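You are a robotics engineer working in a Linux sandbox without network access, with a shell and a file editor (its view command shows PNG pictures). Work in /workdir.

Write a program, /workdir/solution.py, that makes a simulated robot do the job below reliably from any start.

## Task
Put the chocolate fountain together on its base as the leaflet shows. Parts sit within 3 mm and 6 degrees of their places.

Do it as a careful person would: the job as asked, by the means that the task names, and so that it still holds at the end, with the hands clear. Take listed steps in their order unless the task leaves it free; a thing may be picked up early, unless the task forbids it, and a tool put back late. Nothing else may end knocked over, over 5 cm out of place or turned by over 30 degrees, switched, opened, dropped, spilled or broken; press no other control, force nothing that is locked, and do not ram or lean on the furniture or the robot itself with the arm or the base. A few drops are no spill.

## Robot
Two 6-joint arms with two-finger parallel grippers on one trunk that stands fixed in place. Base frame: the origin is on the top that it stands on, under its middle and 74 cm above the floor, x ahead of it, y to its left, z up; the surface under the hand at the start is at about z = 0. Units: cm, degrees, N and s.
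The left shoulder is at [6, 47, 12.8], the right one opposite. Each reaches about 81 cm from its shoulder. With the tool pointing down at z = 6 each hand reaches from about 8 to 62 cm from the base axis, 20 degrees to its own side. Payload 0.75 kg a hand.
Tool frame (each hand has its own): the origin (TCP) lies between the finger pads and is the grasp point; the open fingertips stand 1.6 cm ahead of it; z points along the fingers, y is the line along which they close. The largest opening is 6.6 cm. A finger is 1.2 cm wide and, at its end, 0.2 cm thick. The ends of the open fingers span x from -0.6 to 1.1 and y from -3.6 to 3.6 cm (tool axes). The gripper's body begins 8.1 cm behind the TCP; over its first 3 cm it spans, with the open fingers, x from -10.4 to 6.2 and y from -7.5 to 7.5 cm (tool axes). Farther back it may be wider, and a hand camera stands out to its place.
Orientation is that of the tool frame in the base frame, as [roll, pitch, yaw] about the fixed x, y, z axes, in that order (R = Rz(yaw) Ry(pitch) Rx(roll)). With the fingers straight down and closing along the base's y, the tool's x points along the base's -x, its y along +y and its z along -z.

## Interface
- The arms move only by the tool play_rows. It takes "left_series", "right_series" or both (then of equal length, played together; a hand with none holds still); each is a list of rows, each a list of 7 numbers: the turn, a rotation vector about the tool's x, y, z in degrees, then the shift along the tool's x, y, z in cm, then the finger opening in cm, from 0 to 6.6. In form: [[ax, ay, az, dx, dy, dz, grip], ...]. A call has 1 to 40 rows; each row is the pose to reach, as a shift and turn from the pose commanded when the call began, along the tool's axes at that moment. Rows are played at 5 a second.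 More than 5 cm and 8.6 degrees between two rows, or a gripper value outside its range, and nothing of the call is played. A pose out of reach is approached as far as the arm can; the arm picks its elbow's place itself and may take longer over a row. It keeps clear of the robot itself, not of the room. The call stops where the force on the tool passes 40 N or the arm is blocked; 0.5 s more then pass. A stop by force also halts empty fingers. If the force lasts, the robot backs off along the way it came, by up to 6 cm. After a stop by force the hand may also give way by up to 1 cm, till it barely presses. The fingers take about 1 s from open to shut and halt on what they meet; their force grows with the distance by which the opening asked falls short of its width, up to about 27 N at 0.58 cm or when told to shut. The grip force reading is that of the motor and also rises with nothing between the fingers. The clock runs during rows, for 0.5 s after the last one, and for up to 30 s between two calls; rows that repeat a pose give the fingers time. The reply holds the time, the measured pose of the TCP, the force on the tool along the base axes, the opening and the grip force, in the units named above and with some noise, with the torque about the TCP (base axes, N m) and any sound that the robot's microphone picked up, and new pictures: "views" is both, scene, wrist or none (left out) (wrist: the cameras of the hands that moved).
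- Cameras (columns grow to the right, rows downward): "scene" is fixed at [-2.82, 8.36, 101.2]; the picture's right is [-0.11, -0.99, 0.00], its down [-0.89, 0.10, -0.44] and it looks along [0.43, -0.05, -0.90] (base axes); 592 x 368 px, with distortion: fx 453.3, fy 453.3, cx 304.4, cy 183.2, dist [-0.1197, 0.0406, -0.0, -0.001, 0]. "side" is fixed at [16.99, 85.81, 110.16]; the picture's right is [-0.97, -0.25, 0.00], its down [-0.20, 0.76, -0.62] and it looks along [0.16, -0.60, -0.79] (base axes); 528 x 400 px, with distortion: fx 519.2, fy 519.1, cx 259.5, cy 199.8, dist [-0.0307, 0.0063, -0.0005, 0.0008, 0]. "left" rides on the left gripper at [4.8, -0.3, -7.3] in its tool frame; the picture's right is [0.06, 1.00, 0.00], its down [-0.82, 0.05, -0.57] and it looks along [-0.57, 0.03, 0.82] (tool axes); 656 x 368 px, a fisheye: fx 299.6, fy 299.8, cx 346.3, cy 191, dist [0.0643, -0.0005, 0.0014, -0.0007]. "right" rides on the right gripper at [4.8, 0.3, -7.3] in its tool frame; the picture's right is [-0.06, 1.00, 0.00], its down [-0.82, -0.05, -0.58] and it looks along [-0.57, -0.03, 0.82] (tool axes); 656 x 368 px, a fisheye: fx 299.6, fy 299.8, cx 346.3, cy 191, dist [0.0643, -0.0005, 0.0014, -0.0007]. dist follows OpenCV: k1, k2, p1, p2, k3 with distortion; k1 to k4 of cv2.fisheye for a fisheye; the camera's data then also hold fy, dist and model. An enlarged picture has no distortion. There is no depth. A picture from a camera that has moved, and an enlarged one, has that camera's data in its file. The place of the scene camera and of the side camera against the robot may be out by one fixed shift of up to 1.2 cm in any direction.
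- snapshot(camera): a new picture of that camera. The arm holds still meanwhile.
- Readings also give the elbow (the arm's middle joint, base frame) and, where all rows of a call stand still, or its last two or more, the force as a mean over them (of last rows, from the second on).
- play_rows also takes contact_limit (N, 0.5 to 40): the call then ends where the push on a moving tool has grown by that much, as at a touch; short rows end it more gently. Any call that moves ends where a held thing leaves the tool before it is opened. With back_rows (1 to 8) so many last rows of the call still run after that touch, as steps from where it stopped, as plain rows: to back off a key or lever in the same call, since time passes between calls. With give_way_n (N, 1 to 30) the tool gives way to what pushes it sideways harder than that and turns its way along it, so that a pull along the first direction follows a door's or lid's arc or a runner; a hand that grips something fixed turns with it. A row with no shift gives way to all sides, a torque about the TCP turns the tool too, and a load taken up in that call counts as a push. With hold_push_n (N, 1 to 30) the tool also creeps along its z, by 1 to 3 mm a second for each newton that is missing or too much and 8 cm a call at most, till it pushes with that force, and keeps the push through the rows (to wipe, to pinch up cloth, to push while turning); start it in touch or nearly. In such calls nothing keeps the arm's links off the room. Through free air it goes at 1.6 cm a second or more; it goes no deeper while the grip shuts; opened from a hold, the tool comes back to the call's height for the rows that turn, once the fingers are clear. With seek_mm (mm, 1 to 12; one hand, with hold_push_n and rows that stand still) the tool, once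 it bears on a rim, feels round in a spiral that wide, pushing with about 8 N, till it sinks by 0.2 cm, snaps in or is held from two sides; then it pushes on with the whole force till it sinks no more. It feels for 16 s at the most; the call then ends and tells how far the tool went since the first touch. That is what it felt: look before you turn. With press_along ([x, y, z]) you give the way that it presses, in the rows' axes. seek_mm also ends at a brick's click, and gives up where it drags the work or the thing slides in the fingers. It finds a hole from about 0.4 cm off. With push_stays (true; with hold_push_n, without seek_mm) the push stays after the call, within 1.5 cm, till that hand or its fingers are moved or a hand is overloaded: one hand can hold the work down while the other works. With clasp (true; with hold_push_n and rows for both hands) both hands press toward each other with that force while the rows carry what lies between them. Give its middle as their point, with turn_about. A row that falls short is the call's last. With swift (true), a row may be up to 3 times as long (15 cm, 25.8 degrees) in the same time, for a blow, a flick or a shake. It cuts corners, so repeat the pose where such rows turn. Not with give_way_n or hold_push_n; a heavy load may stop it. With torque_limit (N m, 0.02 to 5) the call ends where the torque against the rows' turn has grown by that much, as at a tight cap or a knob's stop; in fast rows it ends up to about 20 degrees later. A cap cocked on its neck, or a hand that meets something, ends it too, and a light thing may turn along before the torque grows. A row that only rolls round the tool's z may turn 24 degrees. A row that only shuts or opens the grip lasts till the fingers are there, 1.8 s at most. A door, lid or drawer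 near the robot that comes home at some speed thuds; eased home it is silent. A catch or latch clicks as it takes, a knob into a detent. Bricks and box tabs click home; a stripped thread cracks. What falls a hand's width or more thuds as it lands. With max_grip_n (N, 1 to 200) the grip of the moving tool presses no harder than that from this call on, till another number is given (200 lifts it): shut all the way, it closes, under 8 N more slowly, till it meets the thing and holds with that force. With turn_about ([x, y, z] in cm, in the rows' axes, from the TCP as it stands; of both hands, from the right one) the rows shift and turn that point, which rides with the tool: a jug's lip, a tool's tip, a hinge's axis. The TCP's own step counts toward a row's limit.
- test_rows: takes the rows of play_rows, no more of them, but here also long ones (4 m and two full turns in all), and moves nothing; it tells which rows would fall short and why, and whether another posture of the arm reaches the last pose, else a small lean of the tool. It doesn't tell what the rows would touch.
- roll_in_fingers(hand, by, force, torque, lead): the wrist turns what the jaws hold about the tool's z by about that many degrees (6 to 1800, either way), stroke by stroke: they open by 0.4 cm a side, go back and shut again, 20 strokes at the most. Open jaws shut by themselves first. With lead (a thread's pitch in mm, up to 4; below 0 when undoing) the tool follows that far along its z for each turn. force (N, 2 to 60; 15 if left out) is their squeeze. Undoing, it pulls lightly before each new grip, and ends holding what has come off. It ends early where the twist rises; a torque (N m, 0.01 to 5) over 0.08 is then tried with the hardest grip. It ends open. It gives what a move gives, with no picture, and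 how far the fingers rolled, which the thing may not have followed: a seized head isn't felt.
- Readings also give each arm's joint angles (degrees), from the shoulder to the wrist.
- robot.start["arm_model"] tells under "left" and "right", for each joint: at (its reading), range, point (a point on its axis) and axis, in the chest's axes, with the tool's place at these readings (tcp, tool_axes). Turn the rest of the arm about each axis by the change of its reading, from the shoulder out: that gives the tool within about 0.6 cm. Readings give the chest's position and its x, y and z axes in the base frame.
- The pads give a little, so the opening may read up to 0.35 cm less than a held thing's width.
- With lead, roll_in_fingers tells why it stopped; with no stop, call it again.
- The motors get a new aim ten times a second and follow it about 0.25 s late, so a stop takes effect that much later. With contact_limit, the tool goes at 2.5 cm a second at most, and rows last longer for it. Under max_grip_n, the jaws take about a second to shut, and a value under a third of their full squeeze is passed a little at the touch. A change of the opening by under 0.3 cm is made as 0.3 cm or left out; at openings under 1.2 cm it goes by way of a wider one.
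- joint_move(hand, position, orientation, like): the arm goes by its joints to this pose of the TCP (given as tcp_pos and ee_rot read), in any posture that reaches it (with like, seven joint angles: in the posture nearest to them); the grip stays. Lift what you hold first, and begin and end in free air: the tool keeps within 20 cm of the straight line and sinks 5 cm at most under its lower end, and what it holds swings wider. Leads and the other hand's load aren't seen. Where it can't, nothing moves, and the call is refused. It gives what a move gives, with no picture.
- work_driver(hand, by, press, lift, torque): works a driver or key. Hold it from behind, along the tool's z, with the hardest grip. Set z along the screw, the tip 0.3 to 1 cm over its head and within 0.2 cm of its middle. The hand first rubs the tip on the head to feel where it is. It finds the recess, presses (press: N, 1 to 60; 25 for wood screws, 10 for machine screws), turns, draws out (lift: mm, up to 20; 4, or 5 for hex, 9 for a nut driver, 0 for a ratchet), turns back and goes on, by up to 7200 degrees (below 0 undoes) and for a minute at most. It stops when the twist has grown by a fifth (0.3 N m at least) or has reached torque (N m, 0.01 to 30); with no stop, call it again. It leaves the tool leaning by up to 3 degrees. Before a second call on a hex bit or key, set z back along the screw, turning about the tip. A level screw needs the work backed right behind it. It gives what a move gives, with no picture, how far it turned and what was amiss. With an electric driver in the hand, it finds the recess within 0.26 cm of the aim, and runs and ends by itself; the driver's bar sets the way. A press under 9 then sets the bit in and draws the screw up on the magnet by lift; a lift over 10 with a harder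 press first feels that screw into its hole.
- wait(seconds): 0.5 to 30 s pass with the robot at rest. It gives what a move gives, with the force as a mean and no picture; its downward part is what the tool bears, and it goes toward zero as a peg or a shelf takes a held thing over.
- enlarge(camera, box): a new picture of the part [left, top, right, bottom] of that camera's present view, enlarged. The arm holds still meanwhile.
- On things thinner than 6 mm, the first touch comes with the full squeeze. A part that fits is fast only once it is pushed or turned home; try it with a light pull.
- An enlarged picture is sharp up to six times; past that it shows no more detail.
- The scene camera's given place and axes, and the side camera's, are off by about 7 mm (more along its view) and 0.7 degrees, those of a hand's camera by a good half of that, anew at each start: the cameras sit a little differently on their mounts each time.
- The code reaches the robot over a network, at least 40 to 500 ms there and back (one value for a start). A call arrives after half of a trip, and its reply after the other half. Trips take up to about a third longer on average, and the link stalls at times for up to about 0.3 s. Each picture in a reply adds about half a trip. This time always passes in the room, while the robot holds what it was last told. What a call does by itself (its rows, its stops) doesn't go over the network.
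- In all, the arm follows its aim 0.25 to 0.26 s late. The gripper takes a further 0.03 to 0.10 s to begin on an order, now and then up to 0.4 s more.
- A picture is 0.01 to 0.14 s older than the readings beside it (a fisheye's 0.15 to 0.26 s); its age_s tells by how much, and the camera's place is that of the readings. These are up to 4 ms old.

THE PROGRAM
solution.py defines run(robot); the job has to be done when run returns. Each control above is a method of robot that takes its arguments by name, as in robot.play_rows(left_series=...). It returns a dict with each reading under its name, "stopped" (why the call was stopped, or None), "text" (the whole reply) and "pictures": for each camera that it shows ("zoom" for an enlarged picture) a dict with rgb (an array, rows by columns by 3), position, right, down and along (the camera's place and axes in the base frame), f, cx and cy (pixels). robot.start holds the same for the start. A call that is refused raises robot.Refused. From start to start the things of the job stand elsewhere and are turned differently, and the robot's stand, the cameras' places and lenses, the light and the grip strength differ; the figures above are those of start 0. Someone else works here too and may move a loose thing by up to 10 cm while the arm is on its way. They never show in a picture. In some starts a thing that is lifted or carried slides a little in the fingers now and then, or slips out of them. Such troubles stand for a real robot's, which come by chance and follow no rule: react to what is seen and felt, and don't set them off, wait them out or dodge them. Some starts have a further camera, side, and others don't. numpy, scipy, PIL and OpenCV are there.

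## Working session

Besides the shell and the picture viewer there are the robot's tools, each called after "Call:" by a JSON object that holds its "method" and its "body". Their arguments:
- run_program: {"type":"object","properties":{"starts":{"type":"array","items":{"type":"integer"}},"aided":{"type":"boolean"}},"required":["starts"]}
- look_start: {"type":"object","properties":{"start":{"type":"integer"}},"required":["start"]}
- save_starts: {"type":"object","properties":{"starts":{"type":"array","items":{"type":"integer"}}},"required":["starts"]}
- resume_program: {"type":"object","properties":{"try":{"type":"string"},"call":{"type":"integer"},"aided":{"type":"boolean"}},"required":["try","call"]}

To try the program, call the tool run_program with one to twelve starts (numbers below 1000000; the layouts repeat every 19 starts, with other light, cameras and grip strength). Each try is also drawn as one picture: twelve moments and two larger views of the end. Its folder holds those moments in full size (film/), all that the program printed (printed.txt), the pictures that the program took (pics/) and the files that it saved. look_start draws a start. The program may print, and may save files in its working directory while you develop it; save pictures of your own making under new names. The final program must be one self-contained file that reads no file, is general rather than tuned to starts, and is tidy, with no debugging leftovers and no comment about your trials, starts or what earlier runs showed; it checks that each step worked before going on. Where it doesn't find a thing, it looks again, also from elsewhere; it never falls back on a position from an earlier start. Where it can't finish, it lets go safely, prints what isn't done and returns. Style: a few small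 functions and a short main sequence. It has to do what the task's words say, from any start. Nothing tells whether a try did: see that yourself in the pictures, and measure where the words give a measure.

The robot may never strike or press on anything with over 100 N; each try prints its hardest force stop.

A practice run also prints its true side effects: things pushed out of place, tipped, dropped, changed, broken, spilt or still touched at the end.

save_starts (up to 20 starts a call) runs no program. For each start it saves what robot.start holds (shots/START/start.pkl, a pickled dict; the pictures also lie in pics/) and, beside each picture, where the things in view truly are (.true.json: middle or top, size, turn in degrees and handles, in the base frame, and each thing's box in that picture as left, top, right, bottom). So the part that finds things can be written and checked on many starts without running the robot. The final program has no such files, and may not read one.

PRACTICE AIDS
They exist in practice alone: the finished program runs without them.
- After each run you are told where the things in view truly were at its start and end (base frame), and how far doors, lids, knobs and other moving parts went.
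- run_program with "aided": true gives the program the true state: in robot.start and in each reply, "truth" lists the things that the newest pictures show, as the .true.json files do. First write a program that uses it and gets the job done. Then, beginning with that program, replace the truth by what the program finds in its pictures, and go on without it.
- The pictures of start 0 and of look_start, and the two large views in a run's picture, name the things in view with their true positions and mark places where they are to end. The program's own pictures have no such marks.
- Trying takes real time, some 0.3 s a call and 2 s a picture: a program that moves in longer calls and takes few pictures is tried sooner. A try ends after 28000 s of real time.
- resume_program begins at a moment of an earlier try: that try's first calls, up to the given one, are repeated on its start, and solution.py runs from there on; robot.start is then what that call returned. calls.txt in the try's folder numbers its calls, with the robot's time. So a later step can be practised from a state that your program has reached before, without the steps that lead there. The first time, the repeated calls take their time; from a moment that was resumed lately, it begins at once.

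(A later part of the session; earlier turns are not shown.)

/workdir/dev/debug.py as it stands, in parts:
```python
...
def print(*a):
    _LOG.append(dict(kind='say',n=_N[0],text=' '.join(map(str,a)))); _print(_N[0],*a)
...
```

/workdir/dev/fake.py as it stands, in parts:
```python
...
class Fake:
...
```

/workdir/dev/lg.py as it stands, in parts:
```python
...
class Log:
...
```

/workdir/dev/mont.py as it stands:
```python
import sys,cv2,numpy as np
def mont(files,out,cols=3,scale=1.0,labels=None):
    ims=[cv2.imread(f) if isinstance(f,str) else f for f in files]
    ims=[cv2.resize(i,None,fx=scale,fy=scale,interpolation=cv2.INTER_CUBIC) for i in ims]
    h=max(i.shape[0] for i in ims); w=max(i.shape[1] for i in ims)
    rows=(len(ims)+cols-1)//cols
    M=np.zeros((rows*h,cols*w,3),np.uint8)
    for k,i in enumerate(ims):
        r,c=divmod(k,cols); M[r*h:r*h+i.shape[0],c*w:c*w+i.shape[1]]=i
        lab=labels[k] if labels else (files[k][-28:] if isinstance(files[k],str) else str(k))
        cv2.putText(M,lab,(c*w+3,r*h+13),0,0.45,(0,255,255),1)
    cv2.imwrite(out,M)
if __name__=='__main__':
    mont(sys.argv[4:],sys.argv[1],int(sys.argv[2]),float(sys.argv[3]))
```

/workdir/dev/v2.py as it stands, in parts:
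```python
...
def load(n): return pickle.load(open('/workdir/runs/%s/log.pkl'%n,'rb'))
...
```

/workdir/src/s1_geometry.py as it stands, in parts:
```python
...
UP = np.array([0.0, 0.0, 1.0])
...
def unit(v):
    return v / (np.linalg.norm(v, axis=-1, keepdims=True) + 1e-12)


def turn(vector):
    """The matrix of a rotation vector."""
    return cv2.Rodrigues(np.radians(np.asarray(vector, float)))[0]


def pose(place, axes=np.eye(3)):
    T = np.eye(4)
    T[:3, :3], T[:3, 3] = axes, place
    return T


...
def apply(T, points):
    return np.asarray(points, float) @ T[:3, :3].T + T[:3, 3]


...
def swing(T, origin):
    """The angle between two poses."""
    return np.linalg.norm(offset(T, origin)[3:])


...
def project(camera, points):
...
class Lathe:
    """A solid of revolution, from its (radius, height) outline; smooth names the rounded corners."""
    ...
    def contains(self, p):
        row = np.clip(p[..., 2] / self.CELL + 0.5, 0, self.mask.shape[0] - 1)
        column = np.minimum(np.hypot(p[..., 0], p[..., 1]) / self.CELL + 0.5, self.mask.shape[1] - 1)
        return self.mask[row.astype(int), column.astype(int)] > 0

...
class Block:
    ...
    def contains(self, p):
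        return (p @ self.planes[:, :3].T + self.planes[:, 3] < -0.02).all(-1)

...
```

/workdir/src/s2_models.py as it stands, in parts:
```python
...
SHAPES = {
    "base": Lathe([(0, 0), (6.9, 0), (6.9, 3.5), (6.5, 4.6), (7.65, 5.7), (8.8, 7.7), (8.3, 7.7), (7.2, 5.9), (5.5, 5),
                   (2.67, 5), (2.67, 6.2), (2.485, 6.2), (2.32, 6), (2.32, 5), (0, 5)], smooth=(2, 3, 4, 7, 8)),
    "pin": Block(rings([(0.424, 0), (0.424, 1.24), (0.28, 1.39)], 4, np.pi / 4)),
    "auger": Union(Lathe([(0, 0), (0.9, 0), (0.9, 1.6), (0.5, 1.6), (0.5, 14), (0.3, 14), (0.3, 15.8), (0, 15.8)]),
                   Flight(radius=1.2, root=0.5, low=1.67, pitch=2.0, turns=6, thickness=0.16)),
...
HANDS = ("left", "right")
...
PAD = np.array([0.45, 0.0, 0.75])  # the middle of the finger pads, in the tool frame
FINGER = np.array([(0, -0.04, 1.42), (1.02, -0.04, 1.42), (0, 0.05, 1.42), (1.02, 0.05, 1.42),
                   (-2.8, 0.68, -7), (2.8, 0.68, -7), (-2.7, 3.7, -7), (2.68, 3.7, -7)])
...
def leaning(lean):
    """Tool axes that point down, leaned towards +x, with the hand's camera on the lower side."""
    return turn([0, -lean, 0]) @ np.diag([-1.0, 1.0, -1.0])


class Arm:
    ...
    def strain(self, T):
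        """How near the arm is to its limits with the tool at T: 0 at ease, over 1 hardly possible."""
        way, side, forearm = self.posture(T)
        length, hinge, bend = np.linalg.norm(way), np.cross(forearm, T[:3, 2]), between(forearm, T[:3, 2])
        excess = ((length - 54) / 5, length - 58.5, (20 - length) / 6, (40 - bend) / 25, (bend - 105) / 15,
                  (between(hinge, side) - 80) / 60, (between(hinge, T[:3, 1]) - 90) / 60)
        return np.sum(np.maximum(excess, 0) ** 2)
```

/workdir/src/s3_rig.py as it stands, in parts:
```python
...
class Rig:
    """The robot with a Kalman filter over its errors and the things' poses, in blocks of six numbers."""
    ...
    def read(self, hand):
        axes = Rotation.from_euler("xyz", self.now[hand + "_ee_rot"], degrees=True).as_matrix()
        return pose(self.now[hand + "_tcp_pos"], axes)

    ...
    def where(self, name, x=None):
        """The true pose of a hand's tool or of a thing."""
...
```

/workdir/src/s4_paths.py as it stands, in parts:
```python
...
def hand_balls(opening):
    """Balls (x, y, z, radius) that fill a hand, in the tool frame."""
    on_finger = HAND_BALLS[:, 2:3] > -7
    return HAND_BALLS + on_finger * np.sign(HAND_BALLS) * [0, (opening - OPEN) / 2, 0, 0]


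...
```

Call:
{"method": "run_program", "body": {"starts": [10], "aided": true}}

```text
start 10: the program ran to its end; ended at 134 s after 98 calls; force stops 0; side effects: none; picture: runs/013_start10/film.png
truly, at the start (base frame, cm): chocolate fountain base middle [37.5, 7.7, 4.9], turned -90.0 degrees; fountain auger middle [42.6, 22.7, 8.9], turned -90.0 degrees; fountain tube middle [44.0, -13.4, 8.5], turned -53.0 degrees; large fountain tier middle [28.0, 38.8, 2.6], turned -114.0 degrees; medium fountain tier middle [29.6, -22.9, 2.6], turned -73.0 degrees; small fountain tier middle [41.5, -27.0, 2.6], turned -90.0 degrees; auger guide middle [50.7, 8.5, 1.4], turned -81.0 degrees; fountain crown middle [21.7, -6.6, 2.3], turned -124.0 degrees; blue parts board middle [36.5, 7.7, 1.2], turned -90.0 degrees; fountain leaflet middle [64.6, 23.5, 28.6], turned -85.0 degrees; waffle iron cord middle [68.0, -27.0, 16.9]; waffle iron plug middle [69.0, -32.3, 24.3], turned 180.0 degrees; waffle iron lid middle [72.0, -9.9, 24.2], turned to -0.0 degrees (shut 0.0, open 100.0); waffle iron middle [72.0, -11.6, 18.9], turned 180.0 degrees
truly, at the end (base frame, cm): chocolate fountain base middle [37.5, 7.7, 4.9], turned -90.0 degrees; fountain auger middle [42.6, 22.7, 8.9], turned -90.0 degrees; fountain tube middle [44.0, -13.4, 8.5], turned -53.0 degrees; large fountain tier middle [28.0, 38.8, 2.6], turned -114.0 degrees; medium fountain tier middle [29.6, -22.9, 2.6], turned -73.0 degrees; small fountain tier middle [41.5, -27.0, 2.6], turned -90.0 degrees; auger guide middle [50.7, 8.5, 1.4], turned -81.0 degrees; fountain crown middle [21.7, -6.6, 2.3], turned -124.0 degrees; blue parts board middle [36.5, 7.7, 1.2], turned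 -90.0 degrees; waffle iron lid middle [72.0, -9.9, 24.2], turned to -0.0 degrees (shut 0.0, open 100.0); waffle iron middle [72.0, -11.6, 18.9], turned 180.0 degrees; waffle iron cord middle [68.0, -27.0, 16.9]; fountain leaflet middle [64.6, 23.5, 28.6], turned -85.0 degrees; waffle iron plug middle [69.0, -32.3, 24.3], turned 180.0 degrees
truly, parts that move: waffle iron lid turns from 0 (shut) to 100 (open) degrees: -0 at the start, -0 to -0 on the way, -0 at the end; top baking drawer slides from 0 (shut) to 392 (open) mm: 0 at the start, 0 to 0 on the way, 0 at the end
52.283383587382176 [[  0.0994789    0.06947227   0.99261148]
 [ 55.45810115 -24.83303931   1.00583752]]
```

```bash
cd /workdir/dev; cat > t3.py <<'E'
from v2 import *
O=pickle.load(open('/workdir/runs/013_start10/out.pkl','rb')); print(len(O))
ims=[]
for p,fr,T,gap in O[4:]:
    im=p['rgb'][...,::-1].copy(); im=np.clip((im/255.)**.55*255,0,255).astype(np.uint8); s=1.25; im=cv2.resize(im,None,fx=s,fy=s,interpolation=cv2.INTER_CUBIC); S=fr@T
    for b in hand_balls(gap):
        c=apply(S,b[:3]); r=b[3]*p['f']/np.linalg.norm(c-p['position'])*s; q=project(p,c)*s
        cv2.circle(im,(int(q[0]),int(q[1])),int(r),(0,255,255),1,cv2.LINE_AA)
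    print(S[:3,:3].T@unit(S[:3,3]-p['position']),im.shape); ims.append(im)
mont(ims,'/workdir/view/c5_c.png',2,1)
mont([o[0]['rgb'][...,::-1].copy() for o in O[:4]],'/workdir/view/c5_d.png',2,1)
E
python3 t3.py
```

```text
5
[-0.549 -0.835  0.021] (466, 740, 3)
```

View /workdir/view/c5_c.png

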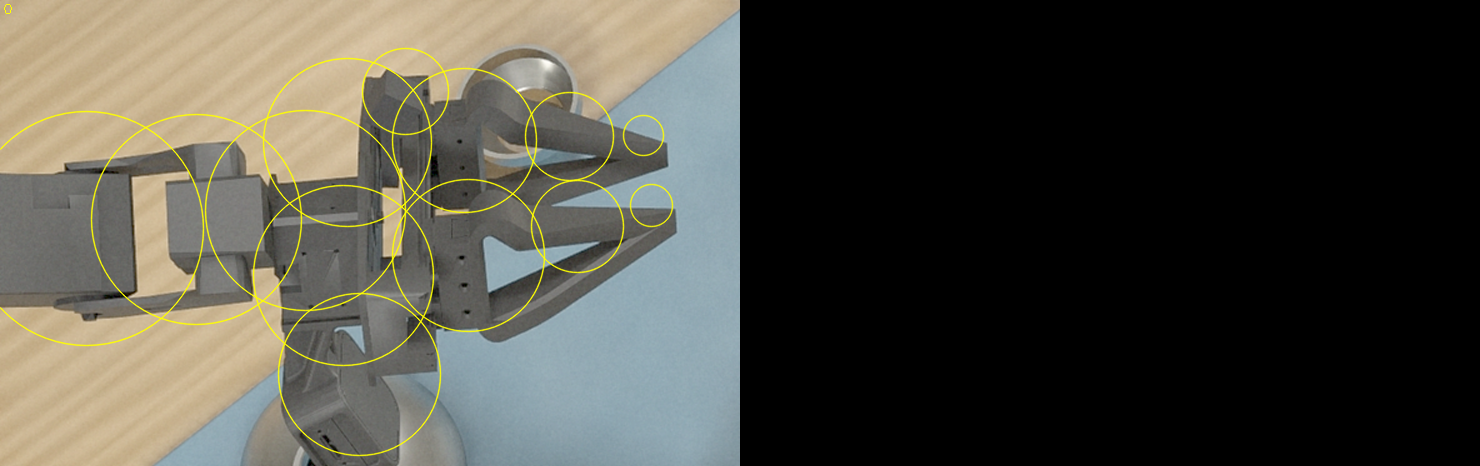

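View /workdir/view/c5_d.png

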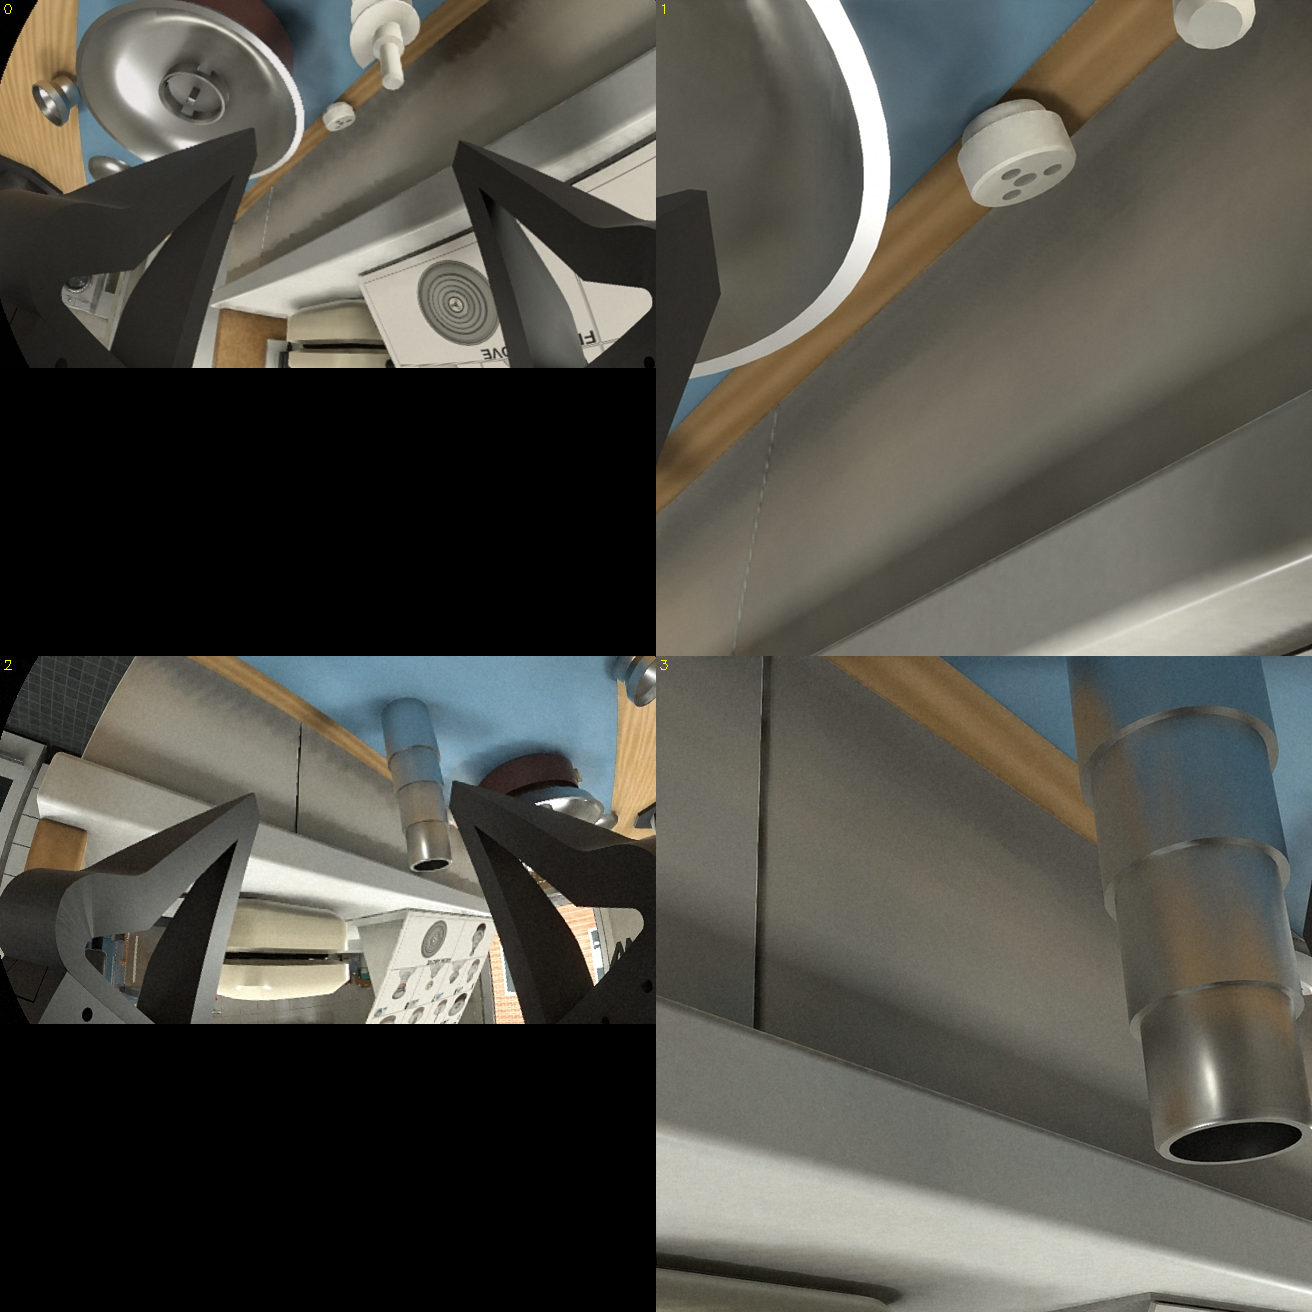

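```bash
cd /workdir/dev; cat > t4.py <<'E'
from v2 import *
from scipy.optimize import least_squares
O=pickle.load(open('/workdir/runs/013_start10/out.pkl','rb'))
def on(i,px,f):
    p,fr=O[i][:2]
    return least_squares(lambda u: project(p,apply(fr,f(u)))-px,[0,5.]).x
for x in (53,54,55,56,57):
    f=lambda u:[x,u[0],u[1]]
    print(x,on(1,[776-656,410],f),on(1,[733-656,650],f),on(3,[765-656,5],f),on(3,[758-656,1025-656],f))
print('table edge',[least_squares(lambda u: project(O[i][0],apply(O[i][1],[u[0],u[1],0]))-px,[50,0.]).x for i,px in((1,[776-656,410]),(1,[1150-656,80]),(3,[950-656,735-656]))])
E
python3 t4.py
```

```text
53 [-13.579  -2.037] [-13.418   9.326] [-17.814   0.214] [-17.753  11.574]
54 [-16.25   -3.741] [-16.079   8.384] [-17.034  -0.994] [-16.97   10.985]
55 [-18.922  -5.445] [-18.74    7.442] [-16.254  -2.203] [-16.186  10.397]
56 [-21.594  -7.149] [-21.401   6.5  ] [-15.474  -3.411] [-15.403   9.809]
57 [-24.265  -8.853] [-24.061   5.558] [-14.694  -4.619] [-14.62   9.22]
table edge [array([ 51.804, -10.385]), array([52.162, 12.112]), array([ 51.512, -11.56 ])]
```

```bash
cd /workdir/dev; cat > t5.py <<'E'
from fake import *
from scipy.ndimage import distance_transform_edt
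R=Fake(10); rig=Rig(R); B=np.array([37.5,7.7,1.05])
def box(x,y,z,d=0.7): 
    P=np.array(list(product(*[np.linspace(a,b,int((b-a)/d)+2) for a,b in (x,y,z)]))); return P
def hand(gap):
    P=[box((-2.8,2.8),(-5.2,5.2),(-10,-7.3)),box((-4.5,2),(-2.5,2.5),(-13.5,-9)),box((3,6.2),(-1.5,1.5),(-9,-7.3)),box((-10.4,-4),(-2.2,2.2),(-13,-8.1)),box((-2.5,2.5),(-3,3),(-21,-13.5),1)]
    for s in (1,-1):
        for u in np.linspace(0,1,12):
            a=FINGER[:4]*(1-u)+FINGER[4:]*u
            P.append((box((a[0,0],a[1,0]),(a[0,1],a[2,1]),(a[0,2],a[0,2]))+[0,gap/2,0])*[1,s,1])
    return np.vstack(P)
def sdf(names):
    r,z=np.meshgrid(np.arange(0,40,.05),np.arange(-2,40,.05)); p=np.stack([r,0*r,z],-1); m=np.zeros(r.shape,bool)
    for n,h in names: m|=SHAPES[n].contains(p-[0,0,h])
    return (distance_transform_edt(~m)-distance_transform_edt(m))*.05
G0=pose([50.7,8.5,1.4],turn([0,30,0]))@pose(-UP*.9)
for label,names in (('bare',[('base',0)]),('built',[('base',0),('tube',5),('large',9.1),('medium',12.3),('small',15.5)])):
  D=sdf(names); res=[]
  for gap in (4.2,):
    H=hand(gap)
    for b,l,roll in product(range(0,360,10),range(-90,91,5),(-25,-15,0,15,25)):
        A=G0[:3,:3]@turn(UP*b)@turn([roll,0,0])@leaning(l); T=pose(apply(G0,UP*1.45)-A@PAD,A)
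        if A[2,2]>-.1: continue
        P=apply(T,H); q=P-B
        c=[D[np.clip((q[:,2]+2)/.05,0,839).astype(int),np.clip(np.hypot(q[:,0],q[:,1])/.05,0,799).astype(int)].min(),
           (54.3-P[:,0])[P[:,2]<15].min(), np.hypot(np.maximum(53-P[:,0],0),np.maximum(np.maximum(12-P[:,2],P[:,2]-15.2),0)).min(), (P[:,2]-np.where(P[:,0]<49.5,1,0)).min()+.7]
        res.append((min(c),b,l,roll,np.round(c,1),A[:,2].round(2),A[:,0].round(2),[round(rig.arms[h].strain(T),1) for h in HANDS]))
  res.sort(key=lambda r:-r[0]); print(label)
  for r in res[:10]: print('%.2f'%r[0],*r[1:7],*r[7])
  print('roll0'); 
  for r in [r for r in res if r[3]==0][:5]: print('%.2f'%r[0],*r[1:7],*r[7])
E
python3 t5.py
```

```text
bare
-0.15 180 -45 0 [-0.1 -0.1  0.   1.8] [ 0.26 -0.   -0.97] [ 0.97 -0.    0.26] 0.6 109.5
-0.16 180 -45 25 [-0.2 -0.   0.   1.1] [ 0.29 -0.3  -0.91] [0.93 0.3  0.2 ] 0.4 226.8
-0.17 180 -45 15 [-0.1 -0.2  0.   1.4] [ 0.27 -0.18 -0.95] [0.95 0.18 0.24] 0.4 178.9
-0.18 140 -55 0 [-0.2  0.   0.   1.1] [ 0.26 -0.53 -0.81] [ 0.79 -0.37  0.49] 1.5 384.9
-0.18 190 -50 0 [-0.2  0.4  0.   1.6] [ 0.33  0.13 -0.93] [0.93 0.11 0.35] 0.5 52.0
-0.18 190 -45 15 [-0.2 -0.   0.   1.5] [ 0.29 -0.06 -0.96] [0.92 0.3  0.26] 0.2 120.6
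-0.20 180 -50 -25 [-0.2  0.8  0.   1. ] [ 0.37  0.27 -0.89] [ 0.9  -0.32  0.28] 1.3 19.6
-0.21 170 -50 0 [-0.2  0.4  0.   1.6] [ 0.33 -0.13 -0.93] [ 0.93 -0.11  0.35] 0.7 140.9
-0.21 180 -50 -15 [-0.2  0.6  0.   1.3] [ 0.35  0.17 -0.92] [ 0.93 -0.2   0.32] 0.8 41.6
-0.21 180 -50 15 [-0.2  0.6  0.   1.3] [ 0.35 -0.17 -0.92] [0.93 0.2  0.32] 0.3 146.1
roll0
-0.15 180 -45 0 [-0.1 -0.1  0.   1.8] [ 0.26 -0.   -0.97] [ 0.97 -0.    0.26] 0.6 109.5
-0.18 140 -55 0 [-0.2  0.   0.   1.1] [ 0.26 -0.53 -0.81] [ 0.79 -0.37  0.49] 1.5 384.9
-0.18 190 -50 0 [-0.2  0.4  0.   1.6] [ 0.33  0.13 -0.93] [0.93 0.11 0.35] 0.5 52.0
-0.21 170 -50 0 [-0.2  0.4  0.   1.6] [ 0.33 -0.13 -0.93] [ 0.93 -0.11  0.35] 0.7 140.9
-0.21 180 -50 0 [-0.2  0.7  0.   1.8] [ 0.34 -0.   -0.94] [ 0.94 -0.    0.34] 0.4 88.5
built
-0.18 140 -55 0 [-0.2  0.   0.   1.1] [ 0.26 -0.53 -0.81] [ 0.79 -0.37  0.49] 1.5 384.9
-0.21 200 -45 15 [-0.2  0.1  0.   1.3] [ 0.29  0.07 -0.96] [0.86 0.41 0.29] 0.3 77.5
-0.21 300 70 25 [-0.2  0.1  0.4  0.8] [ 0.36 -0.74 -0.57] [-0.28  0.49 -0.82] 0.5 493.7
-0.21 150 -45 -15 [-0.2  0.1  0.   1.5] [ 0.27 -0.2  -0.94] [ 0.79 -0.51  0.33] 1.8 193.0
-0.21 160 -45 -15 [-0.2  0.1  0.   1.3] [ 0.29 -0.07 -0.96] [ 0.86 -0.41  0.29] 1.3 131.2
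-0.21 210 -45 15 [-0.2  0.1  0.   1.5] [ 0.27  0.2  -0.94] [0.79 0.51 0.33] 0.8 48.2
-0.21 210 -40 25 [-0.2  0.2  0.   1.2] [ 0.28  0.04 -0.96] [0.75 0.62 0.24] 0.2 89.3
-0.22 140 -50 -15 [-0.2  0.1  0.   1. ] [ 0.29 -0.36 -0.88] [ 0.69 -0.57  0.46] 1.8 274.4
-0.22 160 -45 -25 [-0.2  0.7  0.   0.9] [ 0.34  0.04 -0.94] [ 0.81 -0.52  0.27] 1.3 79.8
-0.22 160 -40 -25 [-0.2 -0.   0.   1. ] [ 0.27  0.08 -0.96] [ 0.83 -0.52  0.19] 1.6 82.2
roll0
-0.18 140 -55 0 [-0.2  0.   0.   1.1] [ 0.26 -0.53 -0.81] [ 0.79 -0.37  0.49] 1.5 384.9
-0.25 140 -60 0 [-0.2  0.7  0.   1.1] [ 0.32 -0.56 -0.76] [ 0.76 -0.32  0.56] 1.5 375.3
-0.28 140 -65 0 [-0.3  1.4  0.7  0.4] [ 0.39 -0.58 -0.71] [ 0.73 -0.27  0.62] 1.5 365.2
-0.28 150 -50 0 [-0.3 -0.3  0.   1.3] [ 0.25 -0.38 -0.89] [ 0.87 -0.32  0.39] 2.0 295.0
-0.32 160 -50 0 [-0.3  0.1  0.   1.4] [ 0.3  -0.26 -0.92] [ 0.91 -0.22  0.36] 1.2 209.9
```

```bash
cd /workdir/dev; cat > t6.py <<'E'
exec(open('t5.py').read().split("G0=")[0])
from scipy.optimize import minimize
from scipy.ndimage import map_coordinates
SHAPES['solid']=Lathe([(0,0),(6.9,0),(6.9,3.5),(6.5,4.6),(7.65,5.7),(8.8,7.7),(0,7.7)])
G0=pose([50.7,8.5,1.4],turn([0,30,0]))@pose(-UP*.9)
def clear(T,H,D):
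    P=apply(T,H); q=P-B
    return np.array([map_coordinates(D,[(q[:,2]+2)/.05,np.hypot(q[:,0],q[:,1])/.05],order=1,mode='nearest').min(),
           (54.3-P[:,0]+np.maximum(P[:,2]-15.2,0)).min(), (np.hypot(np.maximum(53-P[:,0],0),np.maximum(np.maximum(12-P[:,2],P[:,2]-15.2),0))-np.maximum(P[:,0]-53,0)*(abs(P[:,2]-13.6)<1.6)).min(), (P[:,2]-np.where(P[:,0]<49.5,1,0)+np.where(H[:,2]>-1,.7,0)).min()])
Rs=Rotation.random(5000,random_state=0).as_matrix(); Rs=Rs[Rs[:,2,2]<-.2]
for label,names in (('bare',[('solid',0)]),('built',[('solid',0),('tube',5),('large',9.1),('medium',12.3),('small',15.5)])):
  D=sdf(names)
  for mode,gap in (('grasp',4.0),('touch',0)):
    H=hand(gap)
    def mk(v):
        A=turn(v); return pose(apply(G0,UP*1.45)-A@[.45,0,1.0],A) if mode=='grasp' else pose(apply(G0,UP*1.8)-A@[.5,0,1.42],A)
    def f(v):
        T=mk(v); return -clear(T,H,D).min()+(mode=='grasp')*5*max(abs(T[:3,1]@G0[:3,2])-.5,0)
    V=Rotation.from_matrix(Rs).as_rotvec(degrees=True); sc=[f(v) for v in V]; print(label,mode); seen=[]
    for i in np.argsort(sc)[:14]:
        r=minimize(f,V[i],method='Nelder-Mead',options=dict(maxfev=120,initial_simplex=V[i]+np.r_[np.zeros((1,3)),np.eye(3)*6])); T=mk(r.x)
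        if any(swing(T,S)<25 for S in seen): continue
        seen.append(T); print('%.2f'%-r.fun,clear(T,H,D).round(1),'z',T[:3,2].round(2),'x',T[:3,0].round(2),'y.ax %.2f'%(T[:3,1]@G0[:3,2]),[round(float(rig.arms[h].strain(T)),1) for h in HANDS])
E
python3 t6.py
```

```text
bare grasp
-0.50 [-0.5 -0.5  0.7  0.4] z [ 0.27 -0.8  -0.53] x [-0.17  0.51 -0.85] y.ax 0.48 [0.3, 597.9]
-0.51 [-0.2 -0.2  0.   0.9] z [ 0.25 -0.32 -0.91] x [0.87 0.49 0.07] y.ax 0.56 [0.2, 252.2]
-0.30 [-0.3 -0.3  0.9 -0.3] z [ 0.25 -0.78 -0.57] x [ 0.9  -0.02  0.43] y.ax 0.43 [0.4, 581.7]
-0.65 [-0.6 -0.6 -0.2  0.8] z [ 0.21  0.71 -0.68] x [0.87 0.19 0.46] y.ax -0.27 [79.4, 2.7]
-0.95 [-1.  -0.4 -1.   1.4] z [ 0.22 -0.47 -0.85] x [ 0.71 -0.52  0.47] y.ax -0.15 [1.3, 368.3]
-0.69 [-0.7 -0.7  0.3 -0.7] z [ 0.25  0.86 -0.44] x [-0.19 -0.41 -0.89] y.ax -0.42 [121.3, 0.3]
-0.95 [-1.  -1.   0.7 -0.1] z [ 0.21  0.66 -0.72] x [0.28 0.67 0.69] y.ax 0.43 [68.8, 1.4]
bare touch
0.43 [0.4 0.4 0.5 1.9] z [ 0.3  -0.72 -0.63] x [ 0.54  0.67 -0.51] y.ax 0.90 [1.2, 512.7]
0.07 [0.1 0.1 0.8 0.8] z [ 0.26 -0.81 -0.52] x [-0.1   0.52 -0.85] y.ax 0.52 [0.3, 624.2]
0.11 [0.1 0.1 1.2 1.2] z [ 0.28  0.82 -0.5 ] x [ 0.47 -0.57 -0.67] y.ax -0.89 [101.1, 0.7]
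0.01 [0.  0.  0.3 0.2] z [ 0.28 -0.77 -0.57] x [ 0.89 -0.02  0.46] y.ax 0.41 [0.4, 570.6]
-0.35 [-0.4  0.9 -0.4  2.8] z [ 0.31 -0.03 -0.95] x [ 0.   -1.    0.03] y.ax -0.75 [0.7, 122.1]
-0.36 [-0.4  0.4 -0.4  0.4] z [ 0.27 -0.63 -0.73] x [ 0.07 -0.74  0.67] y.ax -0.62 [0.2, 484.1]
-0.33 [-0.3  0.8 -0.3  2.8] z [ 0.31 -0.14 -0.94] x [ 0.08  0.99 -0.12] y.ax 0.75 [0.0, 149.8]
built grasp
-0.50 [-0.5 -0.5  0.7  0.4] z [ 0.27 -0.8  -0.53] x [-0.17  0.51 -0.85] y.ax 0.48 [0.3, 597.9]
-0.67 [-0.4 -0.4 -0.3  1. ] z [ 0.23 -0.3  -0.93] x [0.87 0.49 0.05] y.ax 0.54 [0.2, 252.7]
-0.30 [-0.3 -0.3  0.9 -0.3] z [ 0.25 -0.78 -0.57] x [ 0.9  -0.02  0.43] y.ax 0.43 [0.4, 581.7]
-0.65 [-0.6 -0.6 -0.2  0.8] z [ 0.21  0.71 -0.68] x [0.87 0.19 0.46] y.ax -0.27 [79.4, 2.7]
-0.95 [-1.  -0.4 -1.   1.4] z [ 0.22 -0.47 -0.85] x [ 0.71 -0.52  0.47] y.ax -0.15 [1.3, 368.3]
-0.69 [-0.7 -0.7  0.3 -0.7] z [ 0.25  0.86 -0.44] x [-0.19 -0.41 -0.89] y.ax -0.42 [121.3, 0.3]
-0.95 [-1.  -1.   0.7 -0.1] z [ 0.21  0.66 -0.72] x [0.28 0.67 0.69] y.ax 0.43 [68.8, 1.4]
built touch
-0.03 [-0.   0.2  0.3  2.1] z [ 0.27 -0.73 -0.63] x [ 0.59  0.64 -0.49] y.ax 0.90 [1.2, 534.1]
0.07 [0.1 0.1 0.8 0.8] z [ 0.26 -0.81 -0.52] x [-0.1   0.52 -0.85] y.ax 0.52 [0.3, 624.2]
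0.05 [0.  0.2 1.3 1.2] z [ 0.28  0.82 -0.5 ] x [ 0.48 -0.57 -0.67] y.ax -0.89 [99.7, 0.8]
0.01 [0.  0.  0.3 0.2] z [ 0.28 -0.77 -0.57] x [ 0.89 -0.02  0.46] y.ax 0.41 [0.4, 570.6]
-0.35 [-0.4  0.9 -0.4  2.8] z [ 0.31 -0.03 -0.95] x [ 0.   -1.    0.03] y.ax -0.75 [0.7, 122.1]
-0.36 [-0.4  0.4 -0.4  0.4] z [ 0.27 -0.63 -0.73] x [ 0.07 -0.74  0.67] y.ax -0.62 [0.2, 484.1]
-0.33 [-0.3  0.8 -0.3  2.8] z [ 0.31 -0.14 -0.94] x [ 0.08  0.99 -0.12] y.ax 0.75 [0.0, 149.8]
```

```bash
cd /workdir/dev; cat > t7.py <<'E'
exec(open('t6.py').read().split("Rs=")[0])
for label,names in (('bare',[('solid',0)]),('built',[('solid',0),('tube',5),('large',9.1),('medium',12.3),('small',15.5)])):
  D=sdf(names); H=hand(4.4)
  for sh in ([-4.2,0,0],[-3.6,-2.2,0],[-3.6,2.2,0]):
    B=np.array([37.5,7.7,1.05])+sh; res=[]
    for b,l in product(range(0,360,15),range(-80,91,10)):
        A=G0[:3,:3]@turn(UP*b)@leaning(l); T=pose(apply(G0,UP*1.7)-A@PAD,A)
        if A[2,2]>-.1: continue
        st=[round(float(rig.arms[h].strain(T)),1) for h in HANDS]
        if min(st)>1.5: continue
        c=clear(T,H,D); res.append((c.min(),b,l,c.round(1),A[:,2].round(2),A[:,0].round(2),st))
    res.sort(key=lambda r:-r[0]); print(label,sh)
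    for r in res[:5]: print('%.2f'%r[0],*r[1:])
E
python3 t7.py
```

```text
bare [-4.2, 0, 0]
0.24 0 70 [0.3 1.2 0.2 1.9] [ 0.64  0.   -0.77] [-0.77  0.   -0.64] [0.0, 38.7]
-0.34 0 80 [-0.3  2.4  1.9  1.7] [ 0.77  0.   -0.64] [-0.64  0.   -0.77] [0.0, 22.8]
-0.38 15 80 [-0.4  1.9  1.1  1.2] [ 0.74  0.25 -0.63] [-0.64 -0.04 -0.77] [0.0, 0.9]
-0.54 135 -60 [ 1.4  0.  -0.5  0.6] [ 0.28 -0.61 -0.74] [ 0.74 -0.35  0.57] [0.9, 437.9]
-0.72 345 80 [-0.7  1.9  1.1  1.2] [ 0.74 -0.25 -0.63] [-0.64  0.04 -0.77] [0.6, 95.6]
bare [-3.6, -2.2, 0]
0.02 0 70 [0.  1.2 0.2 1.9] [ 0.64  0.   -0.77] [-0.77  0.   -0.64] [0.0, 38.7]
-0.54 135 -60 [ 1.6  0.  -0.5  0.6] [ 0.28 -0.61 -0.74] [ 0.74 -0.35  0.57] [0.9, 437.9]
-0.65 15 80 [-0.7  1.9  1.1  1.2] [ 0.74  0.25 -0.63] [-0.64 -0.04 -0.77] [0.0, 0.9]
-0.68 0 80 [-0.7  2.4  1.9  1.7] [ 0.77  0.   -0.64] [-0.64  0.   -0.77] [0.0, 22.8]
-0.87 15 70 [ 0.   0.2 -0.9  1.6] [ 0.62  0.24 -0.75] [-0.76 -0.09 -0.65] [0.0, 5.1]
bare [-3.6, 2.2, 0]
-0.13 0 70 [-0.1  1.2  0.2  1.9] [ 0.64  0.   -0.77] [-0.77  0.   -0.64] [0.0, 38.7]
-0.46 210 -70 [-0.4  1.5  1.6 -0.5] [ 0.53  0.47 -0.7 ] [0.73 0.17 0.67] [1.3, 1.1]
-0.54 135 -60 [ 0.6  0.  -0.5  0.6] [ 0.28 -0.61 -0.74] [ 0.74 -0.35  0.57] [0.9, 437.9]
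-0.86 0 80 [-0.9  2.4  1.9  1.7] [ 0.77  0.   -0.64] [-0.64  0.   -0.77] [0.0, 22.8]
-0.87 15 70 [-0.1  0.2 -0.9  1.6] [ 0.62  0.24 -0.75] [-0.76 -0.09 -0.65] [0.0, 5.1]
built [-4.2, 0, 0]
-0.07 0 70 [-0.1  1.2  0.2  1.9] [ 0.64  0.   -0.77] [-0.77  0.   -0.64] [0.0, 38.7]
-0.34 0 80 [-0.3  2.4  1.9  1.7] [ 0.77  0.   -0.64] [-0.64  0.   -0.77] [0.0, 22.8]
-0.38 15 80 [-0.4  1.9  1.1  1.2] [ 0.74  0.25 -0.63] [-0.64 -0.04 -0.77] [0.0, 0.9]
-0.54 135 -60 [ 1.4  0.  -0.5  0.6] [ 0.28 -0.61 -0.74] [ 0.74 -0.35  0.57] [0.9, 437.9]
-0.72 345 80 [-0.7  1.9  1.1  1.2] [ 0.74 -0.25 -0.63] [-0.64  0.04 -0.77] [0.6, 95.6]
built [-3.6, -2.2, 0]
-0.20 0 70 [-0.2  1.2  0.2  1.9] [ 0.64  0.   -0.77] [-0.77  0.   -0.64] [0.0, 38.7]
-0.54 135 -60 [ 1.6  0.  -0.5  0.6] [ 0.28 -0.61 -0.74] [ 0.74 -0.35  0.57] [0.9, 437.9]
-0.65 15 80 [-0.7  1.9  1.1  1.2] [ 0.74  0.25 -0.63] [-0.64 -0.04 -0.77] [0.0, 0.9]
-0.68 0 80 [-0.7  2.4  1.9  1.7] [ 0.77  0.   -0.64] [-0.64  0.   -0.77] [0.0, 22.8]
-0.87 15 70 [-0.2  0.2 -0.9  1.6] [ 0.62  0.24 -0.75] [-0.76 -0.09 -0.65] [0.0, 5.1]
built [-3.6, 2.2, 0]
-0.20 0 70 [-0.2  1.2  0.2  1.9] [ 0.64  0.   -0.77] [-0.77  0.   -0.64] [0.0, 38.7]
-0.46 210 -70 [-0.4  1.5  1.6 -0.5] [ 0.53  0.47 -0.7 ] [0.73 0.17 0.67] [1.3, 1.1]
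-0.54 135 -60 [ 0.6  0.  -0.5  0.6] [ 0.28 -0.61 -0.74] [ 0.74 -0.35  0.57] [0.9, 437.9]
-0.86 0 80 [-0.9  2.4  1.9  1.7] [ 0.77  0.   -0.64] [-0.64  0.   -0.77] [0.0, 22.8]
-0.87 15 70 [-0.1  0.2 -0.9  1.6] [ 0.62  0.24 -0.75] [-0.76 -0.09 -0.65] [0.0, 5.1]
```

```bash
cd /workdir/dev; cat ed.py; python3 - <<'E'
from lg import *
# force rise during free lowering in placing
import collections
out=[]
for run in ('011_start8','011_start14','011_start15','011_start16','011_start11'):
    g=Log(run); C=[e for e in g.L if e['kind']=='call']; seq=[]
    for e in C:
        if e['stack'].endswith('lower/lower/move'):
            h=[k for k in e['args'] if k.endswith('series')][0][:-7]; nm=[n for n,p in e['parent'].items() if p==h][0]
            seq.append(e[h+'_wrist_force'][2]); last=(e['stack'].split('/')[-4],nm)
        elif seq: out.append((last,seq)); seq=[]
for k in ('pass_gate','seat'):
    print(k,[(l[1][:2],round(max(s))) for l,s in out if l[0]==k and (k=='seat' or max(s)>5)])
E
```

```text
def sub(path,a,b):
    path='/workdir/'+path; s=open(path).read(); assert s.count(a)==1,(path,a,s.count(a)); open(path,'w').write(s.replace(a,b))
def span(path,a,b,new):
    path='/workdir/'+path; s=open(path).read(); i=s.index(a); j=s.index(b,i+1) if b else len(s); open(path,'w').write(s[:i]+new+s[j:])
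G,M,R,P,S,J='src/s1_geometry.py','src/s2_models.py','src/s3_rig.py','src/s4_paths.py','src/s5_search.py','src/s6_job.py'
pass_gate [('gu', 6)]
seat [('au', 6), ('tu', 10), ('la', 11), ('me', 11), ('sm', 10), ('gu', 13), ('cr', 7), ('au', 11), ('tu', 7), ('la', 10), ('me', 11), ('sm', 6), ('gu', 8), ('cr', 11), ('au', 14), ('tu', 8), ('la', 11), ('me', 7), ('sm', 6), ('gu', 12), ('cr', 9), ('au', 16), ('tu', 12), ('la', 8), ('me', 8), ('sm', 6), ('gu', 12), ('cr', 7), ('au', 12), ('tu', 11), ('la', 13), ('me', 7), ('sm', 10), ('gu', 12), ('cr', 11)]
```

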